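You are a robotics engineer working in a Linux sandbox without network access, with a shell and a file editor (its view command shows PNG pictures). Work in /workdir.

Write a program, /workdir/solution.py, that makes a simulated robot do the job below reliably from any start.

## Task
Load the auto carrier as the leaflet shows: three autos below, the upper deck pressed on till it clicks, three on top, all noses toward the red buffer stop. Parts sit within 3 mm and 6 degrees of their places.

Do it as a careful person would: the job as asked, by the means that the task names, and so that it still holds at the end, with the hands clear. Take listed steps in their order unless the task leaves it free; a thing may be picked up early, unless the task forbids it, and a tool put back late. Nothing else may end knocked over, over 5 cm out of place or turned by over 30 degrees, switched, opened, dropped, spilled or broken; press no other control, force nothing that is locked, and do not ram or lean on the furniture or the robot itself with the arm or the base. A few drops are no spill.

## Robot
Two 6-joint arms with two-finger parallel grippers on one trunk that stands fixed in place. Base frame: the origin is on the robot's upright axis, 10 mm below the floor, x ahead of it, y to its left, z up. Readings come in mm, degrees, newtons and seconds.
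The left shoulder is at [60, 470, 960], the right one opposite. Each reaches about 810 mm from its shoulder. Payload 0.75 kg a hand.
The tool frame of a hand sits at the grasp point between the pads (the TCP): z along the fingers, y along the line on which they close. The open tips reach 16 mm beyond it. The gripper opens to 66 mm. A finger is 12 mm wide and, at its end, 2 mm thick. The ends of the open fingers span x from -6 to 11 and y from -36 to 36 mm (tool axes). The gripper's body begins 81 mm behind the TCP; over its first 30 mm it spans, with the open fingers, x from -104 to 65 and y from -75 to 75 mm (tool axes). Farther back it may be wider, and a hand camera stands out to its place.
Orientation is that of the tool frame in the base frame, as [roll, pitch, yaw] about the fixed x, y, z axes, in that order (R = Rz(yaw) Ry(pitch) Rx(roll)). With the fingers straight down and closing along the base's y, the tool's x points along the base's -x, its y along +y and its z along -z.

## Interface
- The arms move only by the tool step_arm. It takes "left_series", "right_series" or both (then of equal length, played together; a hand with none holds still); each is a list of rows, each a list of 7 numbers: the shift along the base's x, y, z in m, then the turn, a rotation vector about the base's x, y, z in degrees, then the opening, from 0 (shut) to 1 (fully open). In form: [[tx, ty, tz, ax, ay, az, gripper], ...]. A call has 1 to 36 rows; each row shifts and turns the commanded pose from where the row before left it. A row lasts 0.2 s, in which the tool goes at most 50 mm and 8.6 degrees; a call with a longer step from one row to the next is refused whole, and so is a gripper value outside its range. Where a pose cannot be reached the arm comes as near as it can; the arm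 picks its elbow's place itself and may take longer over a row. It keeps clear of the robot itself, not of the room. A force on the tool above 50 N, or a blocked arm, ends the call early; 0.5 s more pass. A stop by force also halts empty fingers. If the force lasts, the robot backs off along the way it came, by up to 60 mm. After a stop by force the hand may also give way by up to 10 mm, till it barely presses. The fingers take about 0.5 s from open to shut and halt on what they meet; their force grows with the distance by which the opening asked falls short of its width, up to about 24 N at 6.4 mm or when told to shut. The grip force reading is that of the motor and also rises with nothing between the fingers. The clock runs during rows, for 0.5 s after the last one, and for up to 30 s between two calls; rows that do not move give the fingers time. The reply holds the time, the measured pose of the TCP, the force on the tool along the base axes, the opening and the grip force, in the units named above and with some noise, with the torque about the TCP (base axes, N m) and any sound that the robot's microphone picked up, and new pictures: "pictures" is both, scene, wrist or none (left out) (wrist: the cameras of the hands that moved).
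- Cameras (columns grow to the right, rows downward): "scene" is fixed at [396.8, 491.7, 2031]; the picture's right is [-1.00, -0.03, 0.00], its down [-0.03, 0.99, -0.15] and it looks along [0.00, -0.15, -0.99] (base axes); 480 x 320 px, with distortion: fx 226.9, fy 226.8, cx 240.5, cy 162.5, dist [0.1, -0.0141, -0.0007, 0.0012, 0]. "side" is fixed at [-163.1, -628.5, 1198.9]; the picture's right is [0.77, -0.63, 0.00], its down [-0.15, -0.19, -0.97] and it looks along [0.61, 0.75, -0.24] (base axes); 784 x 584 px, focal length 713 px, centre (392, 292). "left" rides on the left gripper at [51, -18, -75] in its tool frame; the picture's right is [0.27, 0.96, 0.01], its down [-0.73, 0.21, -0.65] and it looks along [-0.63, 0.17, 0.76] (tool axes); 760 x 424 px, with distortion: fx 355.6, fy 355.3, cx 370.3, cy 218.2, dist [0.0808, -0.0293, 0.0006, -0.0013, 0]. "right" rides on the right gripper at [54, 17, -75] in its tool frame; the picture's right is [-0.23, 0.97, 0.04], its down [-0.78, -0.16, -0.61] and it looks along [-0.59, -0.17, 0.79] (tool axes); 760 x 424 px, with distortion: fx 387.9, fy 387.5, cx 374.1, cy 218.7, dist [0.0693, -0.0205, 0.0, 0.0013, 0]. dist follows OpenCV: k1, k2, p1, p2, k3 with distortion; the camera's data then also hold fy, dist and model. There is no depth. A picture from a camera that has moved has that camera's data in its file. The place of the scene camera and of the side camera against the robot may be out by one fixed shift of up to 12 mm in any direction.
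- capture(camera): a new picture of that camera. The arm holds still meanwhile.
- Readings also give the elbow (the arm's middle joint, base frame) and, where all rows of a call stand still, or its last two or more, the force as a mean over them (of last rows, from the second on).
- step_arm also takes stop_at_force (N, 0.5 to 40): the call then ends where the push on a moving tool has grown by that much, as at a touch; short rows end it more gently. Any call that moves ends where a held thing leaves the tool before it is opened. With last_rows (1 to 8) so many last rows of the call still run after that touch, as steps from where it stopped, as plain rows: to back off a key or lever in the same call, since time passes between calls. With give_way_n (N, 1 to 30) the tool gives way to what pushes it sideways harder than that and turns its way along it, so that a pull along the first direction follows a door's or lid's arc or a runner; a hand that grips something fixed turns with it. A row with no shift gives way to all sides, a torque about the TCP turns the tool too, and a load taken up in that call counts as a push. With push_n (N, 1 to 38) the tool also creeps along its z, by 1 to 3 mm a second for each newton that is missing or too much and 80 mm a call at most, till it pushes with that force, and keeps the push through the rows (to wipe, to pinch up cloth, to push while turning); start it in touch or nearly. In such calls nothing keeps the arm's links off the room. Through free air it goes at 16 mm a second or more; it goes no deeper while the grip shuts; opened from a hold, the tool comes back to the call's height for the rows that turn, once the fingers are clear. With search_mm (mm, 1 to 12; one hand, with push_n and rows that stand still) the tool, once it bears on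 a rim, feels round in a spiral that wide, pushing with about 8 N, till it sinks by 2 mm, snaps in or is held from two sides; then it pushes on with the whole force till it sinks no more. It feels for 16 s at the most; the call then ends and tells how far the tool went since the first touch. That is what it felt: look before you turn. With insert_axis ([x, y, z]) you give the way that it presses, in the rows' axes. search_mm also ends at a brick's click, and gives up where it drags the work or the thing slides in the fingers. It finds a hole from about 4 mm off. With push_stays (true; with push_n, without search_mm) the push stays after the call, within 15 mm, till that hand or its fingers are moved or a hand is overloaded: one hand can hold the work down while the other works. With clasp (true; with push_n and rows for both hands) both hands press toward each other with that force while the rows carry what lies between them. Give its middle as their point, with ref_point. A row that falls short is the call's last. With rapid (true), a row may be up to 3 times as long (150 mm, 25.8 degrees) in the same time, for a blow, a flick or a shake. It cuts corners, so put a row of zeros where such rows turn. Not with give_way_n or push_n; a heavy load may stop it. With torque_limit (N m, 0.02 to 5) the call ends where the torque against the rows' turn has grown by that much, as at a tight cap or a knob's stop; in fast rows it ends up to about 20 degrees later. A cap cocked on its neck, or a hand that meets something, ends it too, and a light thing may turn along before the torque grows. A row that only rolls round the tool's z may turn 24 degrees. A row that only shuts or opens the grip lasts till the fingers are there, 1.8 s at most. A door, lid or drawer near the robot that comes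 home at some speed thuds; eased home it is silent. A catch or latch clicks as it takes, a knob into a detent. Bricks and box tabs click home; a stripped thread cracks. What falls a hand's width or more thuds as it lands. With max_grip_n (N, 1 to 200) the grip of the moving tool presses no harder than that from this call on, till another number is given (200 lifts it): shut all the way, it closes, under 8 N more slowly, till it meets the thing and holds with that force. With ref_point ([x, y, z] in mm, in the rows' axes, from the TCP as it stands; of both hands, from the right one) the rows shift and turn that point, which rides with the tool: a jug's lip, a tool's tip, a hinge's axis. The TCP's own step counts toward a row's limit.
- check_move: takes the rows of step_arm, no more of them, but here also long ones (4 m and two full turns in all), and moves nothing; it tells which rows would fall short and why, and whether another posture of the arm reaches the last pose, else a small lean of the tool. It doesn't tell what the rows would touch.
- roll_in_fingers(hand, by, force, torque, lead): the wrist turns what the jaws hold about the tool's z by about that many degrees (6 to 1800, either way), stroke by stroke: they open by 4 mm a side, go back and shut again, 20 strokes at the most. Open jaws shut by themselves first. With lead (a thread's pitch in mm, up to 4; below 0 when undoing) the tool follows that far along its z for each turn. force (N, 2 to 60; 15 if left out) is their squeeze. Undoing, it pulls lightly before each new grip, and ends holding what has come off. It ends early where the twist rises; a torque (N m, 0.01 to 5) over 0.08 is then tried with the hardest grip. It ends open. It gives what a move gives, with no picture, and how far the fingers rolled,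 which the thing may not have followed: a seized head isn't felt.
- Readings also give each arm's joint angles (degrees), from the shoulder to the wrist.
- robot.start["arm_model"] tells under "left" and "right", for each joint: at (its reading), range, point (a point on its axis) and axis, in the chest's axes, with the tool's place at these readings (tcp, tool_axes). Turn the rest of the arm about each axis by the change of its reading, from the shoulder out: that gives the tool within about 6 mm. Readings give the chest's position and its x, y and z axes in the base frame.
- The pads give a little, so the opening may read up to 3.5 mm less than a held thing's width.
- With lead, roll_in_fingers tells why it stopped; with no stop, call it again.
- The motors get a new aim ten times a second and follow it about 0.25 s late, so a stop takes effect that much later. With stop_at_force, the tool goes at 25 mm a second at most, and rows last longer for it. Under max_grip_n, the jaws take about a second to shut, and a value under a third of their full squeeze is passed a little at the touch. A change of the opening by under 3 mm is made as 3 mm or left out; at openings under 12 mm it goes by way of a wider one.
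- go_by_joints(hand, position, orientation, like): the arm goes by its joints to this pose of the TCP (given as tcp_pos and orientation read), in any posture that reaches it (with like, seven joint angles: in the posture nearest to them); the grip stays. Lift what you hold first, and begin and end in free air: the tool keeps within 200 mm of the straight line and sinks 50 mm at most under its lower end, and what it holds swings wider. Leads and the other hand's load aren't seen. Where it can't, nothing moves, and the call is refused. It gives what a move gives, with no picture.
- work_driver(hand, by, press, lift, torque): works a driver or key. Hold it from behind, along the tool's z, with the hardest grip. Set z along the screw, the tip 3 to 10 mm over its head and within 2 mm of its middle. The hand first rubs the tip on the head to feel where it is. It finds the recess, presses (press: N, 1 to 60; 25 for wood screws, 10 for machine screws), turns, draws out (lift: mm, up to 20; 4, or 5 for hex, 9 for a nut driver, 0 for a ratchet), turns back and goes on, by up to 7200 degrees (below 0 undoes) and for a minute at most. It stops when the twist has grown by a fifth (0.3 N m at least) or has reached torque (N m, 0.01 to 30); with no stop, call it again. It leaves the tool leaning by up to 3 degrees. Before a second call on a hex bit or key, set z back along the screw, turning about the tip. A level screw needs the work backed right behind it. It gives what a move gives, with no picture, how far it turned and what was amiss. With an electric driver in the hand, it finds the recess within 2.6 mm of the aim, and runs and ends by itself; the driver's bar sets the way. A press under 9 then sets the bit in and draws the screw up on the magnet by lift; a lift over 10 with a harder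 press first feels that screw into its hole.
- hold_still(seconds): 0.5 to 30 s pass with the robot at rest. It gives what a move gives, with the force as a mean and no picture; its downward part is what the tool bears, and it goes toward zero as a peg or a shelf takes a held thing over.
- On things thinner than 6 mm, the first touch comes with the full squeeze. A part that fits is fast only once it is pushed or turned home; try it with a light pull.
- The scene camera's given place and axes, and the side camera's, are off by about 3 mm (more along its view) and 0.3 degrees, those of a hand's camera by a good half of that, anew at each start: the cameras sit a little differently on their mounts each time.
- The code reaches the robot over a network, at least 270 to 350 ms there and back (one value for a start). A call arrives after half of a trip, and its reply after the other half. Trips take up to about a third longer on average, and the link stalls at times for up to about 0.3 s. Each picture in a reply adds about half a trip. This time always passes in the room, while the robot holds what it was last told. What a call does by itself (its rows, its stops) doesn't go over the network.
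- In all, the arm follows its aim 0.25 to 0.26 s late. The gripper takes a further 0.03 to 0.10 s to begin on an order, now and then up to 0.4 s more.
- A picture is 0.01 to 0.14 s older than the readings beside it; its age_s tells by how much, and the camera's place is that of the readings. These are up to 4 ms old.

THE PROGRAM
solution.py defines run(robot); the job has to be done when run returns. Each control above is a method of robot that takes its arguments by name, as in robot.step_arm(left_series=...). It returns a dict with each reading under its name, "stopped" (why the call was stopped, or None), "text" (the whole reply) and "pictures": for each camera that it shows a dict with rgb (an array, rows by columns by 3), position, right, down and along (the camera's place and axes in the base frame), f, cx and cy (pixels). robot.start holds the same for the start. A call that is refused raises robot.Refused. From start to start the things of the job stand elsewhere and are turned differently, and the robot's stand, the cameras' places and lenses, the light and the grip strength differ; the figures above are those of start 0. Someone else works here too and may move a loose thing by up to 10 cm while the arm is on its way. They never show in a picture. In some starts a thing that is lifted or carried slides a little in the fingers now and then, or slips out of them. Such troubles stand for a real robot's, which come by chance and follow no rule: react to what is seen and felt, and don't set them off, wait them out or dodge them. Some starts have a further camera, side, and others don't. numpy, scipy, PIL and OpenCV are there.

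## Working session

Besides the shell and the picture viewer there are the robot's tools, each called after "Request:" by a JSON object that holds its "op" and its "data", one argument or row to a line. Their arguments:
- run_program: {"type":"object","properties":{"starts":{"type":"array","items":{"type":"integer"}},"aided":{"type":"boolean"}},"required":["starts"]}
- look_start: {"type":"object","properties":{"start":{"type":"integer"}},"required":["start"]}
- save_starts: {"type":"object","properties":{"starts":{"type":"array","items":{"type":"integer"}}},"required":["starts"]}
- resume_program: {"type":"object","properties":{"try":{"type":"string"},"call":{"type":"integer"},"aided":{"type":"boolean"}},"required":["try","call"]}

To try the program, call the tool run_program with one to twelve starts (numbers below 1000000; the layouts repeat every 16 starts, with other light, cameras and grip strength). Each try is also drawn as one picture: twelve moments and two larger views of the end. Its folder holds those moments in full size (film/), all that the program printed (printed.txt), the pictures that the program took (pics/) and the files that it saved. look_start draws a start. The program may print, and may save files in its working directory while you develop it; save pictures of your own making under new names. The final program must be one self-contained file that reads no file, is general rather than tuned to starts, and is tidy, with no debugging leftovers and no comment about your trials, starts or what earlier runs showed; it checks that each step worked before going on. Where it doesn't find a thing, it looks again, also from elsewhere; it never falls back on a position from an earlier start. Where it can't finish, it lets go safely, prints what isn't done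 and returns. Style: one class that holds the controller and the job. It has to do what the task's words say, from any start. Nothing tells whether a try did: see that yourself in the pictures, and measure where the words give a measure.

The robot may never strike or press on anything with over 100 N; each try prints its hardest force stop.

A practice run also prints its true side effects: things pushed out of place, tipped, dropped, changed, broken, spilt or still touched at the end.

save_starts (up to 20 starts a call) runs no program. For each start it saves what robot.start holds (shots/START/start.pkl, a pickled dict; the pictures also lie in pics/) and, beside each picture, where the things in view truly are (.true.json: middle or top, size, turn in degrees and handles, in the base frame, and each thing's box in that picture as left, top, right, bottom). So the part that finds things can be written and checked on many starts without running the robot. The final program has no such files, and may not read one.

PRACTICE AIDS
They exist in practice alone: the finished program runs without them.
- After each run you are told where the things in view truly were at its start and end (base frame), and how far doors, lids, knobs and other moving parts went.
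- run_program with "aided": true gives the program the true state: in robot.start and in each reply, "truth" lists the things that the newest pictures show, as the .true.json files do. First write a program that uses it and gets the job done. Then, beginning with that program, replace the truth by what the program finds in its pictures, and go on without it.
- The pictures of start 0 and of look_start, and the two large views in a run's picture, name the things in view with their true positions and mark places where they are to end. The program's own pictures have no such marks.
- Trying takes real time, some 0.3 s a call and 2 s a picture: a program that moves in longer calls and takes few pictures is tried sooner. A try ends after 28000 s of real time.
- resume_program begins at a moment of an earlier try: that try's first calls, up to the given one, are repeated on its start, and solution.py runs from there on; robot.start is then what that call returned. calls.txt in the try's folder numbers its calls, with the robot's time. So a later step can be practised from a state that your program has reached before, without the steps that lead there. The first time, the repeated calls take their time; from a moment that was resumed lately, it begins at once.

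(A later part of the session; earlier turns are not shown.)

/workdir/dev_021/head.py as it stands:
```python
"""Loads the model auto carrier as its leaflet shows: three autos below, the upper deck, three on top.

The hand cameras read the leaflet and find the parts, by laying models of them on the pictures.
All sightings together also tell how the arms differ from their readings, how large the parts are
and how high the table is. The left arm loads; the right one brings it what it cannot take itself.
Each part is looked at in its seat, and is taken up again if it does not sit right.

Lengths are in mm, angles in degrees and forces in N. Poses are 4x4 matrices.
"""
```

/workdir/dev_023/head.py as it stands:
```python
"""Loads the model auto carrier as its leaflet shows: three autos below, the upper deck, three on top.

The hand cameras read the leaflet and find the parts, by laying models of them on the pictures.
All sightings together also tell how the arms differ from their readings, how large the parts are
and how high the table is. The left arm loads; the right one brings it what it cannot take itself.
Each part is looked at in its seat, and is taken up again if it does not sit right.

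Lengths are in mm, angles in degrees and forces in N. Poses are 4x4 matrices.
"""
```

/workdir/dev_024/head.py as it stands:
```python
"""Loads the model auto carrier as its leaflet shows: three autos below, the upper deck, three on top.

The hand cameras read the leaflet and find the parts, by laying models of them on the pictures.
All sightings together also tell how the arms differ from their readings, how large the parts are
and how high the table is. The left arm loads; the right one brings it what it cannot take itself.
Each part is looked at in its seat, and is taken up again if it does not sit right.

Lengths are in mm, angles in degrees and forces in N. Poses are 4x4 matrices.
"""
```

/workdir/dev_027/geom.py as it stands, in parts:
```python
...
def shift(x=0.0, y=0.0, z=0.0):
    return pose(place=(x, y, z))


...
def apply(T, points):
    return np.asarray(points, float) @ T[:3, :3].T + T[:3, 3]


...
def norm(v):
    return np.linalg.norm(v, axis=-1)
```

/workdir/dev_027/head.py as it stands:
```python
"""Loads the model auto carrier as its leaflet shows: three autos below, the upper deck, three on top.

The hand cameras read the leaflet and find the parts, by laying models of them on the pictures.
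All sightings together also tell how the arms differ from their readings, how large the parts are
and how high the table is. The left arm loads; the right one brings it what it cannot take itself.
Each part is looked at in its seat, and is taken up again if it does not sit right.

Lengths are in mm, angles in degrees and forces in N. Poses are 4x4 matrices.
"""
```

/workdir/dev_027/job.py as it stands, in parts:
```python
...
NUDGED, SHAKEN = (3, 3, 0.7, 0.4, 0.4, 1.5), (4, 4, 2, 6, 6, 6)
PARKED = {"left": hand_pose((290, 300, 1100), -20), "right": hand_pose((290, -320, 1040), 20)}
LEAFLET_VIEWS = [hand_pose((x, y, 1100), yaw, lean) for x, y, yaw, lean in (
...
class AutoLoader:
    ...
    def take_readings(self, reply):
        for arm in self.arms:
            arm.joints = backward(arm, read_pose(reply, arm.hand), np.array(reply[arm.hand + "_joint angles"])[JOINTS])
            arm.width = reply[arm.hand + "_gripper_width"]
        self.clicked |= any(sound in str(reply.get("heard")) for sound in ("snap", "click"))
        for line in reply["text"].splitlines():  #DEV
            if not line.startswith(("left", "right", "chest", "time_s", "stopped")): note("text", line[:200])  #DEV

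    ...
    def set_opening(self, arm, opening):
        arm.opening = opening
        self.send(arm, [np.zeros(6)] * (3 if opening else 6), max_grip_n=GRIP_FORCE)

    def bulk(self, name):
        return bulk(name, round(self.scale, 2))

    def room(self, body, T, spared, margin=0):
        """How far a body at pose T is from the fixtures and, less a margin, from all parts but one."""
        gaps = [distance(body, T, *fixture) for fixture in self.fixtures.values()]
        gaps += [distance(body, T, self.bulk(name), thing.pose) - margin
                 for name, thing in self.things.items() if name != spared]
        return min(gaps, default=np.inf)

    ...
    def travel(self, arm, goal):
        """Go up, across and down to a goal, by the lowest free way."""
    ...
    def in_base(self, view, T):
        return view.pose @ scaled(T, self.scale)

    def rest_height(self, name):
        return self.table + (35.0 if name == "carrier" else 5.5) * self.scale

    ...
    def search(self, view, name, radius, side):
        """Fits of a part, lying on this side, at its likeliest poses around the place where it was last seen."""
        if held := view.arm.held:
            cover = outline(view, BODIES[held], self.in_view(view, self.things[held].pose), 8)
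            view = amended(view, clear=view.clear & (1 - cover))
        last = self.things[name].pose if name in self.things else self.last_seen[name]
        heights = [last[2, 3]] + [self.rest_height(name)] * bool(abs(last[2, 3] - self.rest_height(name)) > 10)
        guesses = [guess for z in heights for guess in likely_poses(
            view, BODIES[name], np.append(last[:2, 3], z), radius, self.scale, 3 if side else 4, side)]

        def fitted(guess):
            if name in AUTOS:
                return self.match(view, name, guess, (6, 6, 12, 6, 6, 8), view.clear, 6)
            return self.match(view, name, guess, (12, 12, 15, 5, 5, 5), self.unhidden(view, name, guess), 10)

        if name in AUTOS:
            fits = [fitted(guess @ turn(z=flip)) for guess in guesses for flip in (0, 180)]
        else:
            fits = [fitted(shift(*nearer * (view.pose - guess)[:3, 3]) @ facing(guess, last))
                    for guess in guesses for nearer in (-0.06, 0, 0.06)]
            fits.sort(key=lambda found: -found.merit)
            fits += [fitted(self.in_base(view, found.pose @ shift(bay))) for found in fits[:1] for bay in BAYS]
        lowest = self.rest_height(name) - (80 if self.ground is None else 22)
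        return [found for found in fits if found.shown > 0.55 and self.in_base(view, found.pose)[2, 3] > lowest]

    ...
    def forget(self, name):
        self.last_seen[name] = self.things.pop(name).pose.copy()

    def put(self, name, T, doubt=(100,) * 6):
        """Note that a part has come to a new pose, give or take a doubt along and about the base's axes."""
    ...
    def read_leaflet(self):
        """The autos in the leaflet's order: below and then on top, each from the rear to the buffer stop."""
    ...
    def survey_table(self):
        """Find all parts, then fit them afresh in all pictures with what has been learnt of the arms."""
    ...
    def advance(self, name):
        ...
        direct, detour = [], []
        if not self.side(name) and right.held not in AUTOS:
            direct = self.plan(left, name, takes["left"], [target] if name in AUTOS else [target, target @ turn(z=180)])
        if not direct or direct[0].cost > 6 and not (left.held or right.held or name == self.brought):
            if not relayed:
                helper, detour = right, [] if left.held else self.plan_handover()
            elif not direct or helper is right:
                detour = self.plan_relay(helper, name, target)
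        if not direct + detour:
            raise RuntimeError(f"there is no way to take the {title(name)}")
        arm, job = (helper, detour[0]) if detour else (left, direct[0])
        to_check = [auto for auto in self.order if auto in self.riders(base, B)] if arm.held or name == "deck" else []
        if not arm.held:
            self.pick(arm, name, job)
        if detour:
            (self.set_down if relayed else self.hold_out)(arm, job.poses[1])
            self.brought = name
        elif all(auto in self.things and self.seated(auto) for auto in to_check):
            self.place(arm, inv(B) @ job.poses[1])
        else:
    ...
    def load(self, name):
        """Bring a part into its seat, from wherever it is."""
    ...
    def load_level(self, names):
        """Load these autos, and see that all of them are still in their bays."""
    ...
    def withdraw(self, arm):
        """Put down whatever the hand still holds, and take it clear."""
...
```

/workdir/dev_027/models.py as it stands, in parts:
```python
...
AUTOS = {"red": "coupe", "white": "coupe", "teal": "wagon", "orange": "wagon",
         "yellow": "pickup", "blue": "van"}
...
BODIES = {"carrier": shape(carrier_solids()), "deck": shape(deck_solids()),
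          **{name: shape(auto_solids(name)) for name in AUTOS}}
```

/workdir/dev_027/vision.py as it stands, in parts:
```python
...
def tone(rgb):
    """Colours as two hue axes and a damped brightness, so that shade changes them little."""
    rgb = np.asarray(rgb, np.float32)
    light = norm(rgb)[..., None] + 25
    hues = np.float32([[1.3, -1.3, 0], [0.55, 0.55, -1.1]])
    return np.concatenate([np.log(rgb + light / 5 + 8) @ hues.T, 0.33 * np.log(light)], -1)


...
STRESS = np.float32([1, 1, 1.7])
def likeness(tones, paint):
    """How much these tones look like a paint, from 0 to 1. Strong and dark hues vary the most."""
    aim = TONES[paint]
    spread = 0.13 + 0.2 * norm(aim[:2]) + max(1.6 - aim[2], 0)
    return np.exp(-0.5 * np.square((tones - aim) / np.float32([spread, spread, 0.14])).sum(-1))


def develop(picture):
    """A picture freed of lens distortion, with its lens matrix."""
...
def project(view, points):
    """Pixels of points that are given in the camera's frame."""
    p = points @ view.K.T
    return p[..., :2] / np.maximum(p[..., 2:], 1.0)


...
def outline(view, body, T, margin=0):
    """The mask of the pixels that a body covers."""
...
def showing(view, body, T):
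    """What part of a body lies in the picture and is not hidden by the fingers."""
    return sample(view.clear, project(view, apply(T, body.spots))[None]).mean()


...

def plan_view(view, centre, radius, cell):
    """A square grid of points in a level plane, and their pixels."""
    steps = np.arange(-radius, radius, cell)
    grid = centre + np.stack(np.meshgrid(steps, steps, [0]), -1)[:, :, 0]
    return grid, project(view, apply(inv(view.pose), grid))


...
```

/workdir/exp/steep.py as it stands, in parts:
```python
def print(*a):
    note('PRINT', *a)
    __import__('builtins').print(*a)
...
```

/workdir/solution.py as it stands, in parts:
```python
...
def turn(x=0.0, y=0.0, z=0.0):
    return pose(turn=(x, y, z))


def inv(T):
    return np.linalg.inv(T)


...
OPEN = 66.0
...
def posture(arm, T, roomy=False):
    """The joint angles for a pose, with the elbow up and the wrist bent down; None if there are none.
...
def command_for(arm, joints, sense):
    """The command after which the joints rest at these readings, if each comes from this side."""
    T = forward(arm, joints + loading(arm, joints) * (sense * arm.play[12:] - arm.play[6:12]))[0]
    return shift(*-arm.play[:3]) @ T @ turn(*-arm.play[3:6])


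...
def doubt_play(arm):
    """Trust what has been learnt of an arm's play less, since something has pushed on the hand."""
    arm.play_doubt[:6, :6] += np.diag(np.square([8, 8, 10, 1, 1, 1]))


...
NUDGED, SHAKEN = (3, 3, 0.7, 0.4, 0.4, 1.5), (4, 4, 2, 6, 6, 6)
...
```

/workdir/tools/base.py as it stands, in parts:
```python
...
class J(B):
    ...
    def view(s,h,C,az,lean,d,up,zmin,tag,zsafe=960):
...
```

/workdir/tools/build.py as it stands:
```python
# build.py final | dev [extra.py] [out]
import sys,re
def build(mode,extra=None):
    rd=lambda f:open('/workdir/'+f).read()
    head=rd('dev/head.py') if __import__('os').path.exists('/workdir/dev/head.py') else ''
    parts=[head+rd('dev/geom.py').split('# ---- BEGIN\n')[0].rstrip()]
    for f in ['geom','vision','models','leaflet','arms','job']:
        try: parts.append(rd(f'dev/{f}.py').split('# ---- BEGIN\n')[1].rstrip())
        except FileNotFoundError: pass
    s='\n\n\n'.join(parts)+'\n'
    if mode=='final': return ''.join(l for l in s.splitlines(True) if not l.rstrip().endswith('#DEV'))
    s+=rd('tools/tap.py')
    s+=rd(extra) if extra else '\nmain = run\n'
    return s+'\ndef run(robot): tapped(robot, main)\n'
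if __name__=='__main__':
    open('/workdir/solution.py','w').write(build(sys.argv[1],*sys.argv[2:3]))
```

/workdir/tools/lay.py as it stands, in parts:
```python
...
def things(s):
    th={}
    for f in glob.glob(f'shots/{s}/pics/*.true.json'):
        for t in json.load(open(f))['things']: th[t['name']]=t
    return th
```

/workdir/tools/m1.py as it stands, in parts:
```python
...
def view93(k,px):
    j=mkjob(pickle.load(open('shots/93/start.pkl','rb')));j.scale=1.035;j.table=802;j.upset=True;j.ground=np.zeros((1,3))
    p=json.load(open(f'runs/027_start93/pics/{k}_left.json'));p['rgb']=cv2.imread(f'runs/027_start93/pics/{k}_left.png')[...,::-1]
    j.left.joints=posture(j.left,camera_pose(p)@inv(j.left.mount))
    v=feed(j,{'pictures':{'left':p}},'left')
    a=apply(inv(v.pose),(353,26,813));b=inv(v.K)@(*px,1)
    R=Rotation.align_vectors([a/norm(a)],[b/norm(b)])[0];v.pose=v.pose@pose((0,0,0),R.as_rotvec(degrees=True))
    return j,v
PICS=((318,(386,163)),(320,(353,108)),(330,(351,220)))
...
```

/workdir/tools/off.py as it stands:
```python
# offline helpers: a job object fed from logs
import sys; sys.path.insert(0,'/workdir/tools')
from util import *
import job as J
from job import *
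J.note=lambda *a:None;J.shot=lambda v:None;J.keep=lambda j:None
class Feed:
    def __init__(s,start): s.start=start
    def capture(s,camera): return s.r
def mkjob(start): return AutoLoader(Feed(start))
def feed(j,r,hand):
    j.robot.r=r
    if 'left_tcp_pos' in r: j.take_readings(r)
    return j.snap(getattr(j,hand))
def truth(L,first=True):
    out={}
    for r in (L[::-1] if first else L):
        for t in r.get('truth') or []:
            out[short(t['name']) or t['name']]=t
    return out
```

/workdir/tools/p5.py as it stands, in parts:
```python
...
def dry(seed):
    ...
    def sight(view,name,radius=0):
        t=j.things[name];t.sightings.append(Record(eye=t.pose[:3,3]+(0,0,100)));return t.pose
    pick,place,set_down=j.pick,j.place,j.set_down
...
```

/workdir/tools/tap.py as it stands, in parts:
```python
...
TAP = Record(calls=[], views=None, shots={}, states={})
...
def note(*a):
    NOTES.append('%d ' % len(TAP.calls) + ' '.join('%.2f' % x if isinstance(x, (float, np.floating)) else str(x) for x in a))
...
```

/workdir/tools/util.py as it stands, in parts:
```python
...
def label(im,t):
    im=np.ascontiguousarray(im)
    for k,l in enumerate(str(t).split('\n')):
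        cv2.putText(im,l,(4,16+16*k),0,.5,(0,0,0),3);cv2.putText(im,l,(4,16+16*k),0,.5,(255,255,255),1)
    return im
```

```bash
cd /workdir; cat > tools/m2.py <<'E'
import sys; sys.path.insert(0,'/workdir/tools')
from m1 import *
def blend(view, body, T):
    inner = outline(view, body, T) & view.clear
    ring = (outline(view, body, T, 9) - outline(view, body, T, 3)) & view.clear
    if inner.sum()<50 or ring.sum()<50: return None
    own = np.median(tone(view.smooth[inner > 0]), 0)
    d=norm((tone(view.smooth[ring > 0]) - own)*STRESS)
    return np.median(d), likeness(tone(view.smooth[ring > 0]),body.paints[0]).mean(), likeness(tone(view.smooth[inner > 0]),body.paints[0]).mean()
for k,px in PICS:
    j,v=view93(k,px);j.last_seen['teal']=shift(380,60,j.rest_height('teal')+35)
    fits=[f for side in (0,90,180) for f in j.search(v,'teal',220,side)]
    for f in fits:
        if f.score>.17: print(k,j.in_base(v,f.pose)[:3,3].round(),'%.2f'%f.score,np.array(blend(v,BODIES['teal'],f.pose)))
R=[]
for d in sorted(glob.glob('runs/02[0-3]_*/dbg.pkl')):
    d=os.path.dirname(d)
    try: shots=pickle.load(open(d+'/dbg.pkl','rb'))[0]
    except Exception as e: print(d,e);continue
    L=load(d);j=mkjob(L[0])
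    for c,(P,fits) in shots.items():
        fits=[f for f in fits if f[0] in AUTOS]
        if not fits: continue
        for r in L[:c][::-1]:
            if 'left_tcp_pos' in r: j.take_readings(r);break
        h=list(L[c]['pictures'])[0];v=feed(j,L[c],h)
        for n,T in fits:
            if showing(v,BODIES[n],T)>.55 and (b:=blend(v,BODIES[n],T)): R.append((n,*b,d,c))
pickle.dump(R,open('/tmp/blend.pkl','wb'))
for n in AUTOS:
    a=np.array([r[1:4] for r in R if r[0]==n]);print(n,len(a),'dist',np.percentile(a[:,0],[0,1,5,50]),'ring',np.percentile(a[:,1],[50,95,99,100]),'ratio',np.percentile(a[:,1]/a[:,2],[50,95,99,100]))
E
timeout 575 python3 tools/m2.py
```

```text
318 [536.  11. 852.] 0.18 [0.48 0.29 0.23]
318 [554.  -2. 830.] 0.19 [0.45 0.29 0.26]
318 [349.  31. 812.] 0.34 [1.12 0.   0.46]
318 [349.  31. 813.] 0.31 [1.11 0.   0.45]
318 [538.  76. 860.] 0.28 [0.09 0.33 0.5 ]
318 [540.  75. 855.] 0.28 [0.13 0.33 0.49]
318 [350.  27. 817.] 0.27 [1.1  0.   0.42]
318 [350.  27. 817.] 0.22 [1.1  0.   0.43]
318 [350.  26. 815.] 0.26 [1.1  0.   0.43]
318 [350.  26. 816.] 0.25 [1.1  0.   0.43]
318 [561.  -6. 821.] 0.29 [0.96 0.17 0.45]
318 [561.  -5. 822.] 0.22 [0.96 0.17 0.45]
318 [566.  88. 827.] 0.28 [0.17 0.32 0.5 ]
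320 [548.  -2. 845.] 0.19 [0.44 0.23 0.21]
320 [351.  33. 816.] 0.39 [1.03 0.   0.4 ]
320 [351.  32. 812.] 0.30 [1.03 0.   0.41]
320 [548.  83. 856.] 0.21 [0.12 0.3  0.46]
320 [538.  24. 859.] 0.29 [0.72 0.22 0.42]
320 [542.  62. 860.] 0.26 [0.13 0.31 0.45]
320 [353.  26. 813.] 0.23 [1.01 0.   0.38]
320 [353.  26. 814.] 0.23 [1.02 0.   0.39]
320 [568.  62. 826.] 0.29 [0.15 0.31 0.45]
330 [352.  36. 823.] 0.32 [0.94 0.   0.36]
330 [351.  35. 821.] 0.27 [0.94 0.   0.36]
red 534 dist [0.09 0.16 0.28 0.71] ring [0.02 0.14 0.38 0.82] ratio [0.08 1.   5.46 9.01]
white 469 dist [0.03 0.07 0.24 0.39] ring [0.07 0.27 0.39 0.51] ratio [0.16 0.73 0.94 5.96]
teal 485 dist [0.02 0.21 0.28 0.42] ring [0.   0.01 0.01 0.33] ratio [0.   0.03 0.39 2.16]
orange 472 dist [0.08 0.1  0.12 0.28] ring [0.06 0.17 0.24 0.34] ratio [0.32 1.52 2.54 4.49]
yellow 460 dist [0.04 0.1  0.23 0.48] ring [0.08 0.25 0.32 0.36] ratio [0.22 0.73 1.35 7.22]
blue 511 dist [0.06 0.25 0.34 1.04] ring [0.   0.02 0.17 0.23] ratio [0.   0.58 1.24 3.69]
```

```bash
cd /workdir; cat > tools/m3.py <<'E'
import sys; sys.path.insert(0,'/workdir/tools')
from off import *
R=pickle.load(open('/tmp/blend.pkl','rb'))
S=sorted([r for r in R if r[0] in('teal','blue') and r[2]>.05],key=lambda r:-r[2])
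print(len(S))
S=S[:16]+sorted([r for r in R if r[0]=='red'],key=lambda r:-r[2])[:8]
out=[]
for n,dist,ring,inner,d,c in S:
    L=load(d);v=develop(list(L[c]['pictures'].values())[0]);im=np.clip(v.rgb[...,::-1]*1.3,0,255).astype(np.uint8).copy()
    for m,T in pickle.load(open(d+'/dbg.pkl','rb'))[0][c][1]:
        if m==n: cv2.polylines(im,[cv2.convexHull(project(v,apply(T,BODIES[n].spots)).astype(np.int32))],True,(255,0,255),2)
    out.append(label(cv2.resize(im,(380,212),interpolation=cv2.INTER_AREA),'%s %.2f %s:%d'%(n,ring,d[5:],c)))
out+=[out[0]*0]*(-len(out)%4)
cv2.imwrite('/tmp/m3.png',np.vstack([np.hstack(out[i:i+4]) for i in range(0,len(out),4)]))
E
python3 tools/m3.py
```

```text
27
```

View /tmp/m3.png

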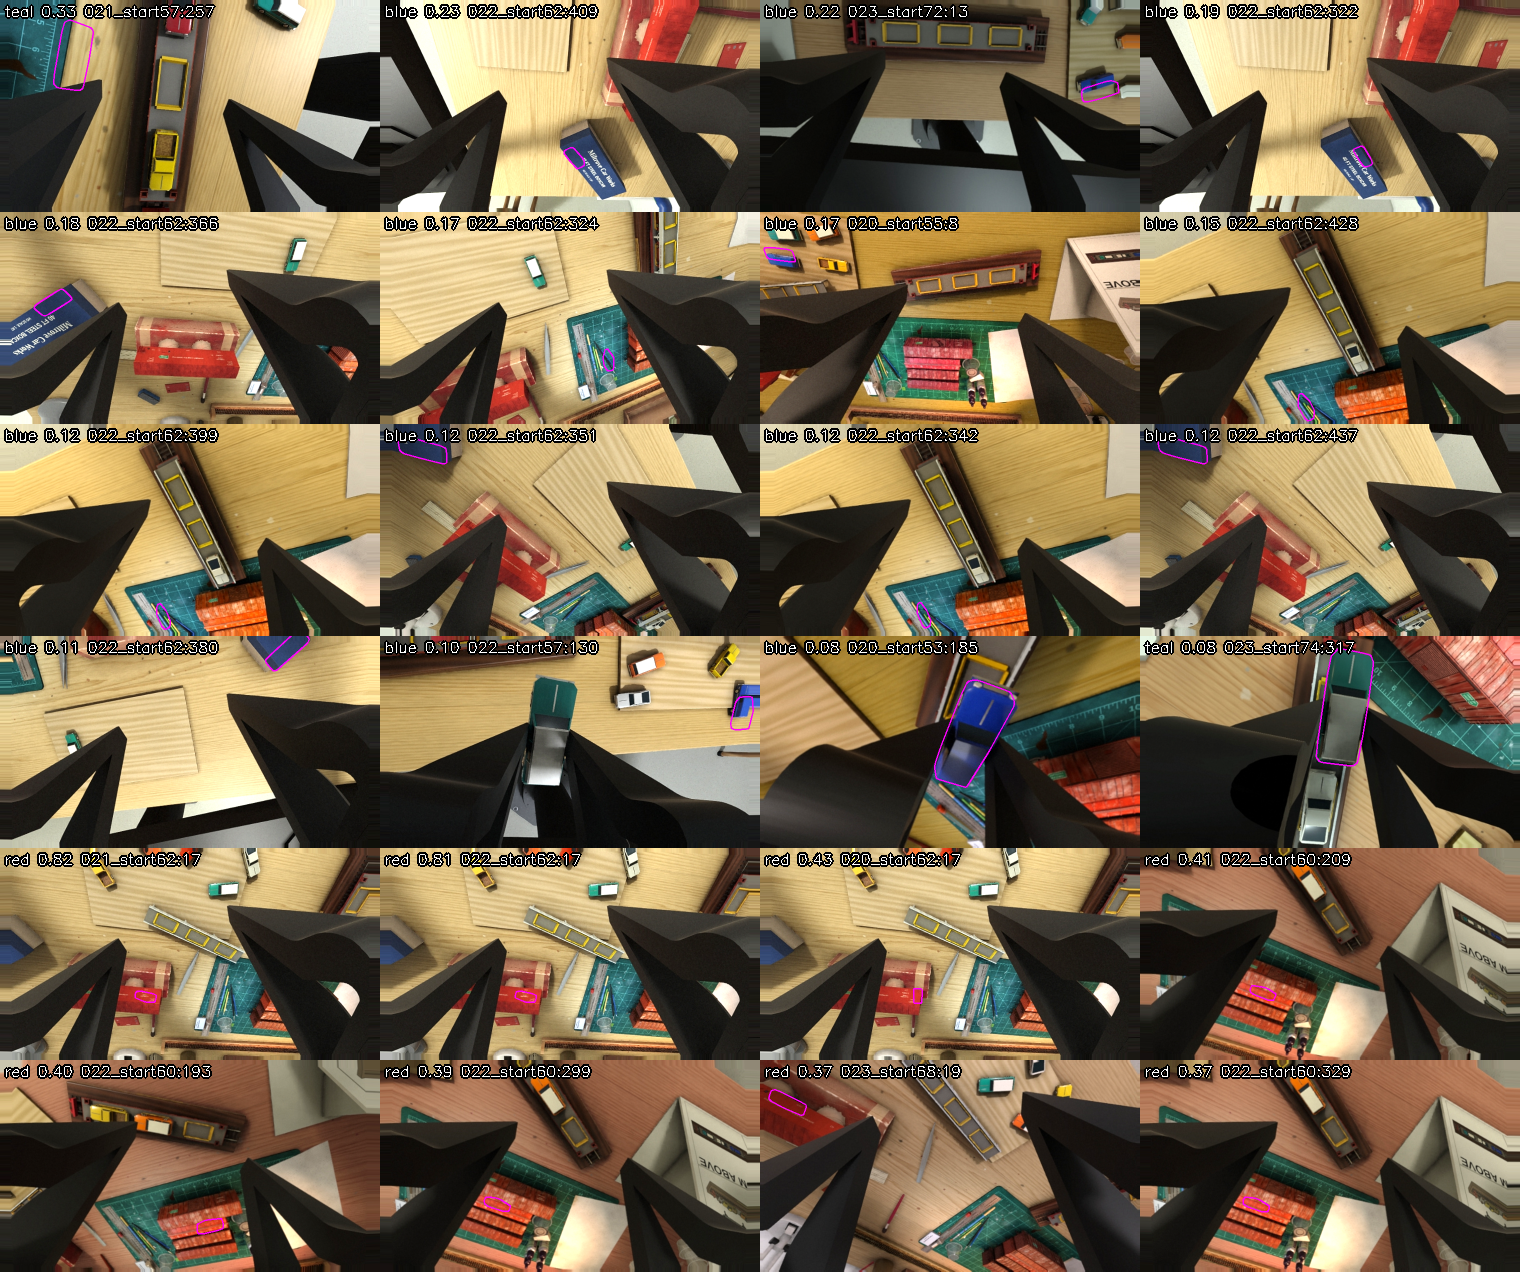

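```bash
cd /workdir; sed -e "s/^S=S\[:16\].*/S=sorted([r for r in R if r[0]=='red'],key=lambda r:-r[2])[8:32]/" tools/m3.py > tools/m4.py; python3 tools/m4.py
```

```text
27
```

View /tmp/m3.png

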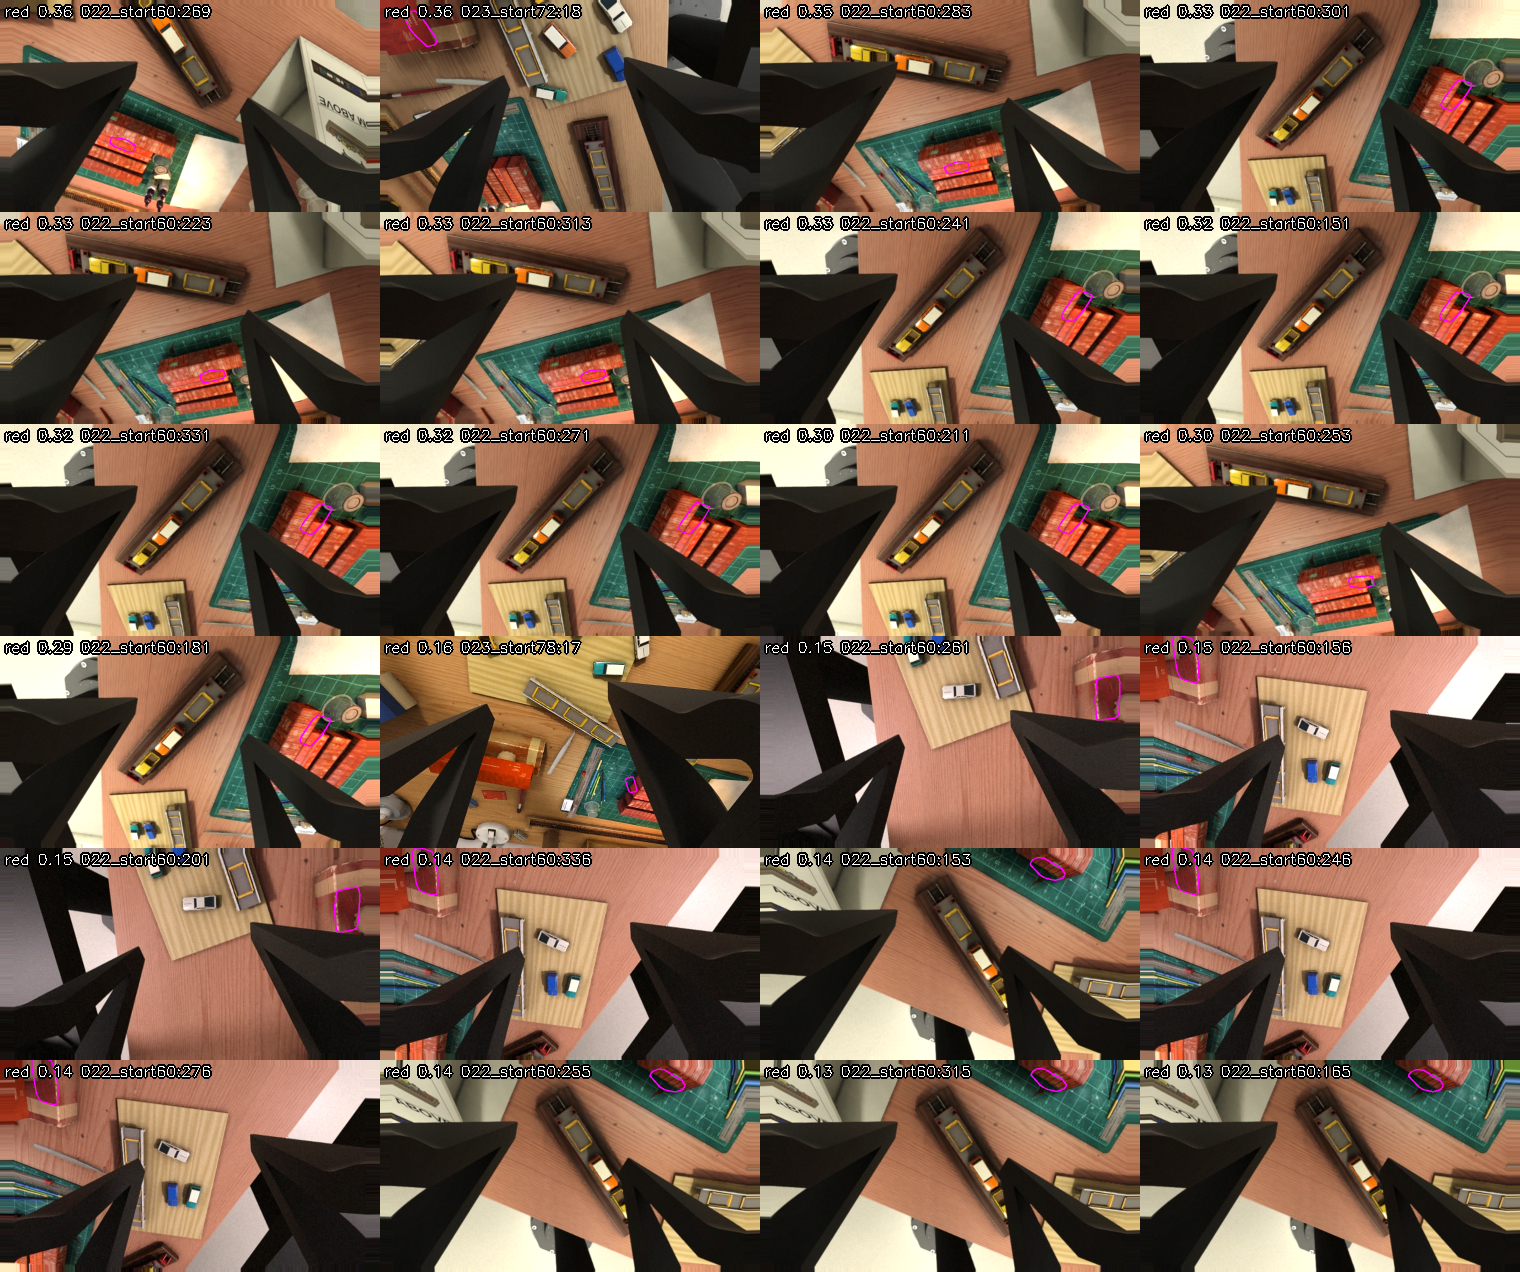

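```bash
cd /workdir
python3 - <<'E'
def edit(p,*pairs):
    s=open(p).read()
    for a,b in pairs:
        assert s.count(a)==1,a;s=s.replace(a,b)
    open(p,'w').write(s)
edit('dev/vision.py',("def plan_view(",'''def camouflage(view, body, T):
    """How much the picture has the body's first paint all around it as well, from 0 to 1."""
    ring = (outline(view, body, T, 9) - outline(view, body, T, 3)) & view.clear
    return likeness(tone(view.smooth[ring > 0]), body.paints[0]).sum() / (ring.sum() + 1)


def plan_view('''))
edit('dev/job.py',
("PARKED = {",'''# With more of its paint around it, a fit is a patch of some larger thing. Wood is too like the other paints for that.
MOST_CAMOUFLAGE = {"red": 0.2, "teal": 0.12, "blue": 0.12}
PARKED = {'''),
("""            fits = [fitted(guess @ turn(z=flip)) for guess in guesses for flip in (0, 180)]
""","""            fits = [fitted(guess @ turn(z=flip)) for guess in guesses for flip in (0, 180)]
            fits = [found for found in fits
                    if found.score > 0.4 or camouflage(view, BODIES[name], found.pose) < MOST_CAMOUFLAGE.get(name, 1)]
"""),
("""        if not direct + detour:
""","""        if not direct + detour:
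            if name not in (left.held, right.held):
                self.forget(name)
"""))
edit('tools/p5.py',("        t=j.things[name];t.sightings","        if name not in j.things: j.put(name,j.last_seen[name])\n        t=j.things[name];t.sightings"))
E
python3 tools/m1.py | grep -v true; timeout 400 python3 tools/p5.py [156,332]
cat > exp/drop.py <<'E'
def print(*a):
    note('PRINT', *a)
    __import__('builtins').print(*a)
class Drop(AutoLoader):
    dropped = ()
    def place(self, arm, hover):
        name = arm.held
        if name in self.dropped: return super().place(arm, hover)
        self.dropped += (name,)
        here = self.things[name].pose
        way = (self.things['carrier'].pose - here)[:2, 3]
        for roll in (42, -42, 30, -30, 0):
            goal = shift(*25 * way / norm(way), 45) @ here @ turn(x=roll) @ inv(arm.hold)
            if posture(arm, goal, True) is not None and self.room(bulk('hand', OPEN), goal, name) > 10: break
        self.travel(arm, goal)
        self.set_opening(arm, 45)
        print('dropping', name, roll)
        self.set_opening(arm, 0)
    def pick(self, arm, name, job):
        if job.side: print('side', job.side)
        super().pick(arm, name, job)
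def main(robot):
    TAP.job = j = Drop(robot)
    j.read_leaflet()
    j.order = ['teal', 'red', 'blue', 'white', 'orange', 'yellow']
    j.survey_table()
    j.load_level(j.order[:3])
    print('three loaded')
    for arm in j.arms: j.withdraw(arm)
E
python3 tools/build.py dev exp/drop.py; python3 -m py_compile solution.py
```

```text
318 17
    [349.  31. 812.] 16 90 share 0.58 paint 0.58 count 139 score 0.34 merit 3.96
    [349.  31. 813.] -163 -90 share 0.54 paint 0.57 count 129 score 0.31 merit 3.56
    [350.  27. 817.] 16 180 share 0.59 paint 0.56 count 41 score 0.27 merit 1.76
    [350.  26. 815.] 18 180 share 0.57 paint 0.56 count 40 score 0.26 merit 1.63
    [350.  26. 816.] -162 -180 share 0.57 paint 0.56 count 40 score 0.25 merit 1.61
    [350.  27. 817.] -163 -180 share 0.48 paint 0.55 count 41 score 0.22 merit 1.42
    [345.  32. 848.] -167 90 share 0.32 paint 0.39 count 112 score 0.12 merit 1.31
320 15
    [351.  33. 816.] 16 90 share 0.71 paint 0.54 count 174 score 0.39 merit 5.09
    [351.  32. 812.] -164 -90 share 0.56 paint 0.54 count 135 score 0.30 merit 3.50
    [353.  26. 813.] 16 180 share 0.52 paint 0.49 count 45 score 0.23 merit 1.58
    [353.  26. 814.] -164 -180 share 0.56 paint 0.49 count 41 score 0.23 merit 1.46
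    [348.  27. 845.] -163 90 share 0.32 paint 0.34 count 118 score 0.11 merit 1.21
    [349.  24. 841.] 12 -90 share 0.31 paint 0.37 count 82 score 0.12 merit 1.06
    [227.   5. 844.] -96 0 share 0.27 paint 0.12 count 106 score 0.03 merit 0.34
330 34
    [352.  36. 823.] 17 90 share 0.65 paint 0.50 count 147 score 0.32 merit 3.90
    [351.  35. 821.] -163 -90 share 0.56 paint 0.48 count 129 score 0.27 merit 3.06
    [363.  34. 843.] -162 90 share 0.27 paint 0.34 count 76 score 0.09 merit 0.80
    [362.  36. 855.] 23 -90 share 0.25 paint 0.33 count 69 score 0.08 merit 0.69
    [283. 124. 856.] 4 0 share 0.40 paint 0.13 count 155 score 0.05 merit 0.63
    [264. 123. 860.] -176 0 share 0.39 paint 0.09 count 157 score 0.04 merit 0.45
    [350.  28. 821.] 22 -180 share 0.36 paint 0.44 count 25 score 0.08 merit 0.41
156 OK C 505 120 48 D 540 -197 -104 r:red l:red r:ora l:ora r:yel l:yel r:dec l:dec r:blu l:blu r:whi l:whi r:tea l:tea
332 OK C 518 196 -107 D 577 -86 109 !there is no way to take the red coupe r:red l:red r:ora l:ora r:yel l:yel r:dec l:dec r:blu l:blu r:whi l:whi r:tea l:tea
```

Request:
{"op": "run_program", "data": {
  "starts": [93,91,97,100],
  "aided": true
}}

```text
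start 93: the program ran to its end; ended at 495 s after 170 calls; force stops 0; side effects: none; picture: runs/029_start93/film.png
truly, at the start (base frame, mm): auto carrier middle [466.0, 274.0, 824.0], turned -3.0 degrees; red model coupe middle [360.0, -55.0, 817.0], turned 146.0 degrees; orange model wagon middle [400.0, -295.0, 817.0], turned 105.0 degrees; yellow model pickup middle [408.0, -208.0, 817.0], turned -153.0 degrees; blue model van middle [378.0, -149.0, 817.0], turned -38.0 degrees; white model coupe middle [322.0, -248.0, 817.0], turned -127.0 degrees; teal model wagon middle [425.0, -90.0, 817.0], turned 58.0 degrees; upper deck middle [494.0, -115.0, 822.0], turned -105.0 degrees; board of autos middle [409.0, -170.0, 805.0], turned -95.0 degrees; model auto transporter middle [586.0, -310.0, 904.0], turned -97.0 degrees; painting stand middle [586.0, -310.0, 864.0], turned -97.0 degrees; tweezer leg middle [632.0, -144.0, 807.0], turned to -0.0 degrees (shut 0.0, open 3.0); steel tweezers middle [640.0, -145.0, 804.0], turned 172.0 degrees; rod tube stopper middle [668.0, -24.0, 811.0], turned 88.0 degrees; sliding door of the long model boxcar middle [624.0, 201.0, 834.0], slid to 0.0 (shut 0.0, open 24.0); blue round brush middle [698.0, 10.0, 808.0], turned 1.0 degrees
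truly, at the end (base frame, mm): auto carrier middle [466.0, 274.0, 824.0], turned -3.0 degrees; red model coupe middle [466.0, 274.0, 849.0], turned -3.0 degrees; orange model wagon middle [400.0, -294.0, 817.0], turned 105.0 degrees; yellow model pickup middle [408.0, -207.0, 817.0], turned -153.0 degrees; blue model van middle [540.0, 270.0, 849.0], turned -3.0 degrees; white model coupe middle [322.0, -247.0, 817.0], turned -127.0 degrees; teal model wagon middle [392.0, 278.0, 848.0], turned -4.0 degrees; upper deck middle [495.0, -115.0, 822.0], turned -105.0 degrees; board of autos middle [410.0, -169.0, 805.0], turned -95.0 degrees; model auto transporter middle [586.0, -310.0, 904.0], turned -97.0 degrees; painting stand middle [586.0, -310.0, 864.0], turned -97.0 degrees; auto carrier leaflet middle [470.0, 586.0, 931.0], turned -94.0 degrees; kit box lid middle [567.0, -581.0, 849.0], turned -99.0 degrees; kit box middle [567.0, -581.0, 831.0], turned -99.0 degrees; sliding door of the long model boxcar middle [624.0, 201.0, 834.0], slid to 0.0 (shut 0.0, open 24.0); tweezer leg middle [632.0, -144.0, 807.0], turned to -0.0 degrees (shut 0.0, open 3.0)
truly, parts that move: tweezer leg turns from 0 (shut) to 3 (open) degrees: -0 at the start, -0 to -0 on the way, -0 at the end; sliding door of the long model boxcar slides from 0 (shut) to 24 (open) mm: 0 at the start, 0 to 0 on the way, 0 at the end; brake end truck of the long model boxcar turns from -15 (shut) to 15 (open) degrees: -0 at the start, -0 to -0 on the way, -0 at the end; plain end truck of the long model boxcar turns from -15 (shut) to 15 (open) degrees: 0 at the start, 0 to 0 on the way, 0 at the end; inner plain end wheelset of the long model boxcar turns from 0 (shut) to 360 (open) degrees: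 0 at the start, 0 to 0 on the way, 0 at the end
Setback: the teal wagon is not where it was.
dropping teal -30
Setback: the teal wagon has slipped out of the fingers.
dropping red 42
Setback: the red coupe has slipped out of the fingers.
Setback: the red coupe has slipped out of the fingers.
dropping blue -42
Setback: the blue van has slipped out of the fingers.
three loaded
calls 170 pics 46 real 548 cpu 74

start 91: the program ran to its end; ended at 440 s after 177 calls; force stops 0; side effects: none; picture: runs/029_start91/film.png
truly, at the start (base frame, mm): auto carrier middle [450.0, 283.0, 817.0], turned -105.0 degrees; red model coupe middle [346.0, -94.0, 810.0], turned -142.0 degrees; teal model wagon middle [360.0, 48.0, 810.0], turned 18.0 degrees; yellow model pickup middle [428.0, -184.0, 810.0], turned -137.0 degrees; blue model van middle [356.0, -162.0, 810.0], turned 82.0 degrees; white model coupe middle [414.0, -116.0, 810.0], turned -111.0 degrees; orange model wagon middle [362.0, -34.0, 810.0], turned 170.0 degrees; upper deck middle [501.0, -34.0, 815.0], turned 78.0 degrees; board of autos middle [420.0, -65.0, 798.0], turned -93.0 degrees; model auto transporter middle [619.0, -203.0, 891.0], turned -94.0 degrees; sliding door of the long model boxcar middle [614.0, 261.0, 827.0], slid to -0.0 (shut 0.0, open 24.0); long model boxcar middle [630.0, 260.0, 824.0], turned -94.0 degrees; tweezer leg middle [624.0, -34.0, 800.0], turned to -0.0 degrees (shut 0.0, open 3.0); painting stand middle [619.0, -203.0, 854.0], turned -94.0 degrees; brake end truck of the long model boxcar middle [634.0, 322.0, 805.0], turned to -0.0 degrees (shut -15.0, open 15.0); roofwalk model boxcar middle [665.0, 242.0, 825.0], turned -94.0 degrees
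truly, at the end (base frame, mm): auto carrier middle [453.0, 283.0, 817.0], turned -106.0 degrees; red model coupe middle [452.0, 282.0, 842.0], turned -106.0 degrees; teal model wagon middle [474.0, 357.0, 842.0], turned -106.0 degrees; yellow model pickup middle [428.0, -184.0, 810.0], turned -137.0 degrees; blue model van middle [432.0, 208.0, 842.0], turned -107.0 degrees; white model coupe middle [414.0, -116.0, 810.0], turned -111.0 degrees; orange model wagon middle [362.0, -34.0, 810.0], turned 170.0 degrees; upper deck middle [501.0, -34.0, 815.0], turned 78.0 degrees; model auto transporter middle [619.0, -203.0, 891.0], turned -94.0 degrees; board of autos middle [420.0, -65.0, 798.0], turned -93.0 degrees; painting stand middle [619.0, -203.0, 854.0], turned -94.0 degrees; sliding door of the long model boxcar middle [614.0, 261.0, 827.0], slid to -0.0 (shut 0.0, open 24.0); kit box lid middle [631.0, -518.0, 843.0], turned -55.0 degrees; long model boxcar middle [630.0, 260.0, 824.0], turned -94.0 degrees
truly, parts that move: sliding door of the long model boxcar slides from 0 (shut) to 24 (open) mm: -0 at the start, -0 to -0 on the way, -0 at the end; tweezer leg turns from 0 (shut) to 3 (open) degrees: -0 at the start, -0 to -0 on the way, -0 at the end; brake end truck of the long model boxcar turns from -15 (shut) to 15 (open) degrees: -0 at the start, -0 to -0 on the way, -0 at the end; outer plain end wheelset of the long model boxcar turns from 0 (shut) to 360 (open) degrees: 0 at the start, 0 to 0 on the way, 0 at the end; outer plain end wheelset of the roofwalk model box turns from 0 (shut) to 360 (open) degrees: 0 at the start, 0 to 0 on the way, 0 at the end; outer brake end wheelset of the heavily chipped mo turns from 0 (shut) to 360 (open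) degrees: 0 at the start, 0 to 0 on the way, 0 at the end; plain end truck of the long model boxcar turns from -15 (shut) to 15 (open) degrees: 0 at the start, 0 to 0 on the way, 0 at the end; inner plain end wheelset of the long model boxcar turns from 0 (shut) to 360 (open) degrees: 0 at the start, 0 to 0 on the way, 0 at the end
dropping teal -30
Setback: the teal wagon has slipped out of the fingers.
dropping red 42
Setback: the red coupe has slipped out of the fingers.
dropping blue 0
Setback: the blue van has slipped out of the fingers.
three loaded
calls 177 pics 49 real 472 cpu 73

start 97: the program ran to its end; ended at 400 s after 156 calls; force stops 0; side effects: none; picture: runs/029_start97/film.png
truly, at the start (base frame, mm): auto carrier middle [538.0, 337.0, 824.0], turned -103.0 degrees; red model coupe middle [411.0, -3.0, 819.0], turned -16.0 degrees; orange model wagon middle [432.0, 76.0, 819.0], turned 78.0 degrees; yellow model pickup middle [384.0, 60.0, 819.0], turned 95.0 degrees; blue model van middle [379.0, -56.0, 819.0], turned 66.0 degrees; white model coupe middle [411.0, -155.0, 819.0], turned -172.0 degrees; teal model wagon middle [453.0, -122.0, 819.0], turned -15.0 degrees; upper deck middle [500.0, 0.0, 823.0], turned 93.0 degrees; board of autos middle [439.0, -27.0, 808.0], turned -85.0 degrees; model auto transporter middle [608.0, -166.0, 898.0], turned -104.0 degrees; painting stand middle [608.0, -166.0, 862.0], turned -104.0 degrees; tweezer leg middle [694.0, -8.0, 810.0], turned to -0.0 degrees (shut 0.0, open 3.0); rod tube stopper middle [691.0, 56.0, 813.0], turned 85.0 degrees; steel tweezers middle [701.0, -8.0, 807.0], turned -176.0 degrees; blue round brush middle [719.0, 89.0, 811.0], turned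 -2.0 degrees
truly, at the end (base frame, mm): auto carrier middle [541.0, 337.0, 824.0], turned -104.0 degrees; red model coupe middle [542.0, 337.0, 846.0], turned -104.0 degrees; orange model wagon middle [435.0, 73.0, 819.0], turned 78.0 degrees; yellow model pickup middle [387.0, 57.0, 819.0], turned 96.0 degrees; blue model van middle [525.0, 271.0, 846.0], turned -104.0 degrees; white model coupe middle [416.0, -159.0, 819.0], turned -172.0 degrees; teal model wagon middle [557.0, 402.0, 846.0], turned -104.0 degrees; upper deck middle [504.0, -3.0, 823.0], turned 94.0 degrees; model auto transporter middle [608.0, -166.0, 898.0], turned -104.0 degrees; kit box lid middle [574.0, -489.0, 853.0], turned -77.0 degrees; kit box middle [574.0, -489.0, 834.0], turned -77.0 degrees; board of autos middle [445.0, -32.0, 808.0], turned -84.0 degrees; painting stand middle [608.0, -166.0, 862.0], turned -104.0 degrees
truly, parts that move: tweezer leg turns from 0 (shut) to 3 (open) degrees: -0 at the start, -0 to -0 on the way, -0 at the end; sliding door of the long model boxcar slides from 0 (shut) to 25 (open) mm: 0 at the start, 0 to 0 on the way, 0 at the end; plain end truck of the long model boxcar turns from -15 (shut) to 15 (open) degrees: 0 at the start, 0 to 0 on the way, 0 at the end; inner plain end wheelset of the long model boxcar turns from 0 (shut) to 360 (open) degrees: 0 at the start, 0 to 0 on the way, 0 at the end; brake end truck of the long model boxcar turns from -15 (shut) to 15 (open) degrees: -0 at the start, -0 to -0 on the way, -0 at the end; outer brake end wheelset of the heavily chipped mo turns from 0 (shut) to 360 (open) degrees: 0 at the start, 0 to 0 on the way, 0 at the end; outer brake end wheelset of the long model boxcar turns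 from 0 (shut) to 360 (open) degrees: 0 at the start, 0 to 0 on the way, 0 at the end; inner brake end wheelset of the long model boxcar turns from 0 (shut) to 360 (open) degrees: 0 at the start, 0 to 0 on the way, 0 at the end
dropping teal -30
Setback: the teal wagon has slipped out of the fingers.
Setback: the red coupe is not where it was.
dropping red -30
Setback: the red coupe has slipped out of the fingers.
dropping blue -30
Setback: the blue van has slipped out of the fingers.
three loaded
calls 156 pics 42 real 435 cpu 72

start 100: the program ran to its end; ended at 407 s after 136 calls; force stops 0; side effects: none; picture: runs/029_start100/film.png
truly, at the start (base frame, mm): auto carrier middle [413.0, 277.0, 811.0], turned 162.0 degrees; red model coupe middle [386.0, -163.0, 806.0], turned -83.0 degrees; orange model wagon middle [400.0, 33.0, 806.0], turned -80.0 degrees; yellow model pickup middle [341.0, 44.0, 806.0], turned -132.0 degrees; blue model van middle [304.0, -140.0, 806.0], turned 121.0 degrees; white model coupe middle [323.0, -42.0, 806.0], turned -127.0 degrees; teal model wagon middle [386.0, -56.0, 806.0], turned -49.0 degrees; upper deck middle [453.0, -78.0, 810.0], turned 78.0 degrees; board of autos middle [390.0, -80.0, 795.0], turned -101.0 degrees; tweezer leg middle [564.0, -67.0, 797.0], turned to -0.0 degrees (shut 0.0, open 3.0); model auto transporter middle [585.0, -264.0, 885.0], turned -85.0 degrees; steel tweezers middle [571.0, -65.0, 794.0], turned -159.0 degrees; painting stand middle [585.0, -264.0, 849.0], turned -85.0 degrees; rod tube stopper middle [643.0, 110.0, 801.0], turned -80.0 degrees; resin floor casting middle [695.0, -201.0, 794.0], turned -82.0 degrees; sliding door of the long model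 boxcar middle [595.0, 335.0, 826.0], slid to -0.0 (shut 0.0, open 26.0)
truly, at the end (base frame, mm): auto carrier middle [413.0, 278.0, 811.0], turned 162.0 degrees; red model coupe middle [412.0, 277.0, 833.0], turned 162.0 degrees; orange model wagon middle [401.0, 34.0, 806.0], turned -80.0 degrees; yellow model pickup middle [342.0, 44.0, 806.0], turned -131.0 degrees; blue model van middle [349.0, 299.0, 833.0], turned 162.0 degrees; white model coupe middle [324.0, -41.0, 806.0], turned -127.0 degrees; teal model wagon middle [476.0, 257.0, 834.0], turned 163.0 degrees; upper deck middle [454.0, -77.0, 810.0], turned 78.0 degrees; model auto transporter middle [585.0, -264.0, 885.0], turned -85.0 degrees; board of autos middle [391.0, -79.0, 795.0], turned -101.0 degrees; painting stand middle [585.0, -264.0, 849.0], turned -85.0 degrees; sliding door of the long model boxcar middle [595.0, 335.0, 826.0], slid to -0.0 (shut 0.0, open 26.0); long model boxcar middle [611.0, 335.0, 822.0], turned -93.0 degrees; plain end truck of the long model boxcar middle [608.0, 268.0, 802.0], turned to 0.0 degrees (shut -15.0, open 15.0); inner plain end wheelset of the long model boxcar middle [608.0, 278.0, 801.0], turned to 0.0 degrees (shut 0.0, open 360.0); outer plain end wheelset of the long model boxcar middle [607.0, 259.0, 801.0], turned to 0.0 degrees (shut 0.0, open 360.0)
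truly, parts that move: tweezer leg turns from 0 (shut) to 3 (open) degrees: -0 at the start, -0 to -0 on the way, -0 at the end; sliding door of the long model boxcar slides from 0 (shut) to 26 (open) mm: -0 at the start, -0 to -0 on the way, -0 at the end; brake end truck of the long model boxcar turns from -15 (shut) to 15 (open) degrees: 0 at the start, 0 to 0 on the way, 0 at the end; plain end truck of the long model boxcar turns from -15 (shut) to 15 (open) degrees: 0 at the start, 0 to 0 on the way, 0 at the end; inner plain end wheelset of the long model boxcar turns from 0 (shut) to 360 (open) degrees: 0 at the start, 0 to 0 on the way, 0 at the end; outer plain end wheelset of the long model boxcar turns from 0 (shut) to 360 (open) degrees: 0 at the start, 0 to 0 on the way, 0 at the end
dropping teal 42
Setback: the teal wagon has slipped out of the fingers.
dropping red 42
Setback: the red coupe has slipped out of the fingers.
dropping blue 42
Setback: the blue van has slipped out of the fingers.
three loaded
calls 136 pics 36 real 457 cpu 67
```

```bash
cd /workdir; python3 - <<'E'
import pickle,base64,zlib
st=pickle.load(open('runs/029_start93/dbg.pkl','rb'))[1];b=base64.b64encode(zlib.compress(st[max(st)])).decode()
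open('exp/res93.py','w').write('''
def print(*a):
    note('PRINT', *a)
    __import__('builtins').print(*a)
class Told(AutoLoader):
    def pick(self, arm, name, job):
        print('pick', arm.hand, name, 'side', job.side, job.poses[0][:3, 3].round())
        super().pick(arm, name, job)
def main(robot):
    import base64, zlib
    TAP.job = j = Told.__new__(Told)
    j.__dict__.update(pickle.loads(zlib.decompress(base64.b64decode(%r)))); j.robot = robot
    j.take_readings(robot.start)
    for arm in j.arms:
        arm.lens = develop(robot.capture(camera=arm.hand)['pictures'][arm.hand])
        arm.command = command_for(arm, arm.joints, 0); doubt_play(arm); arm.opening = OPEN; arm.held = None; arm.parked = False
    j.order = ['red', 'orange', 'yellow', 'blue', 'white', 'teal']
    C = j.things['carrier'].pose
    j.loaded = set(j.order[:5]) | {'carrier'}
    j.put('deck', C, NUDGED)
    j.forget('teal'); j.last_seen['teal'] = shift(355, 30, j.rest_height('teal') + 35)
    j.clicked = j.upset = True; j.setbacks = 1; j.placed = []
    j.load_level(j.order[3:][::-1])
    print('loaded')
    for arm in j.arms: j.withdraw(arm)
'''%b)
E
python3 tools/build.py dev exp/res93.py; python3 -m py_compile solution.py
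```

```text
(no output)
```

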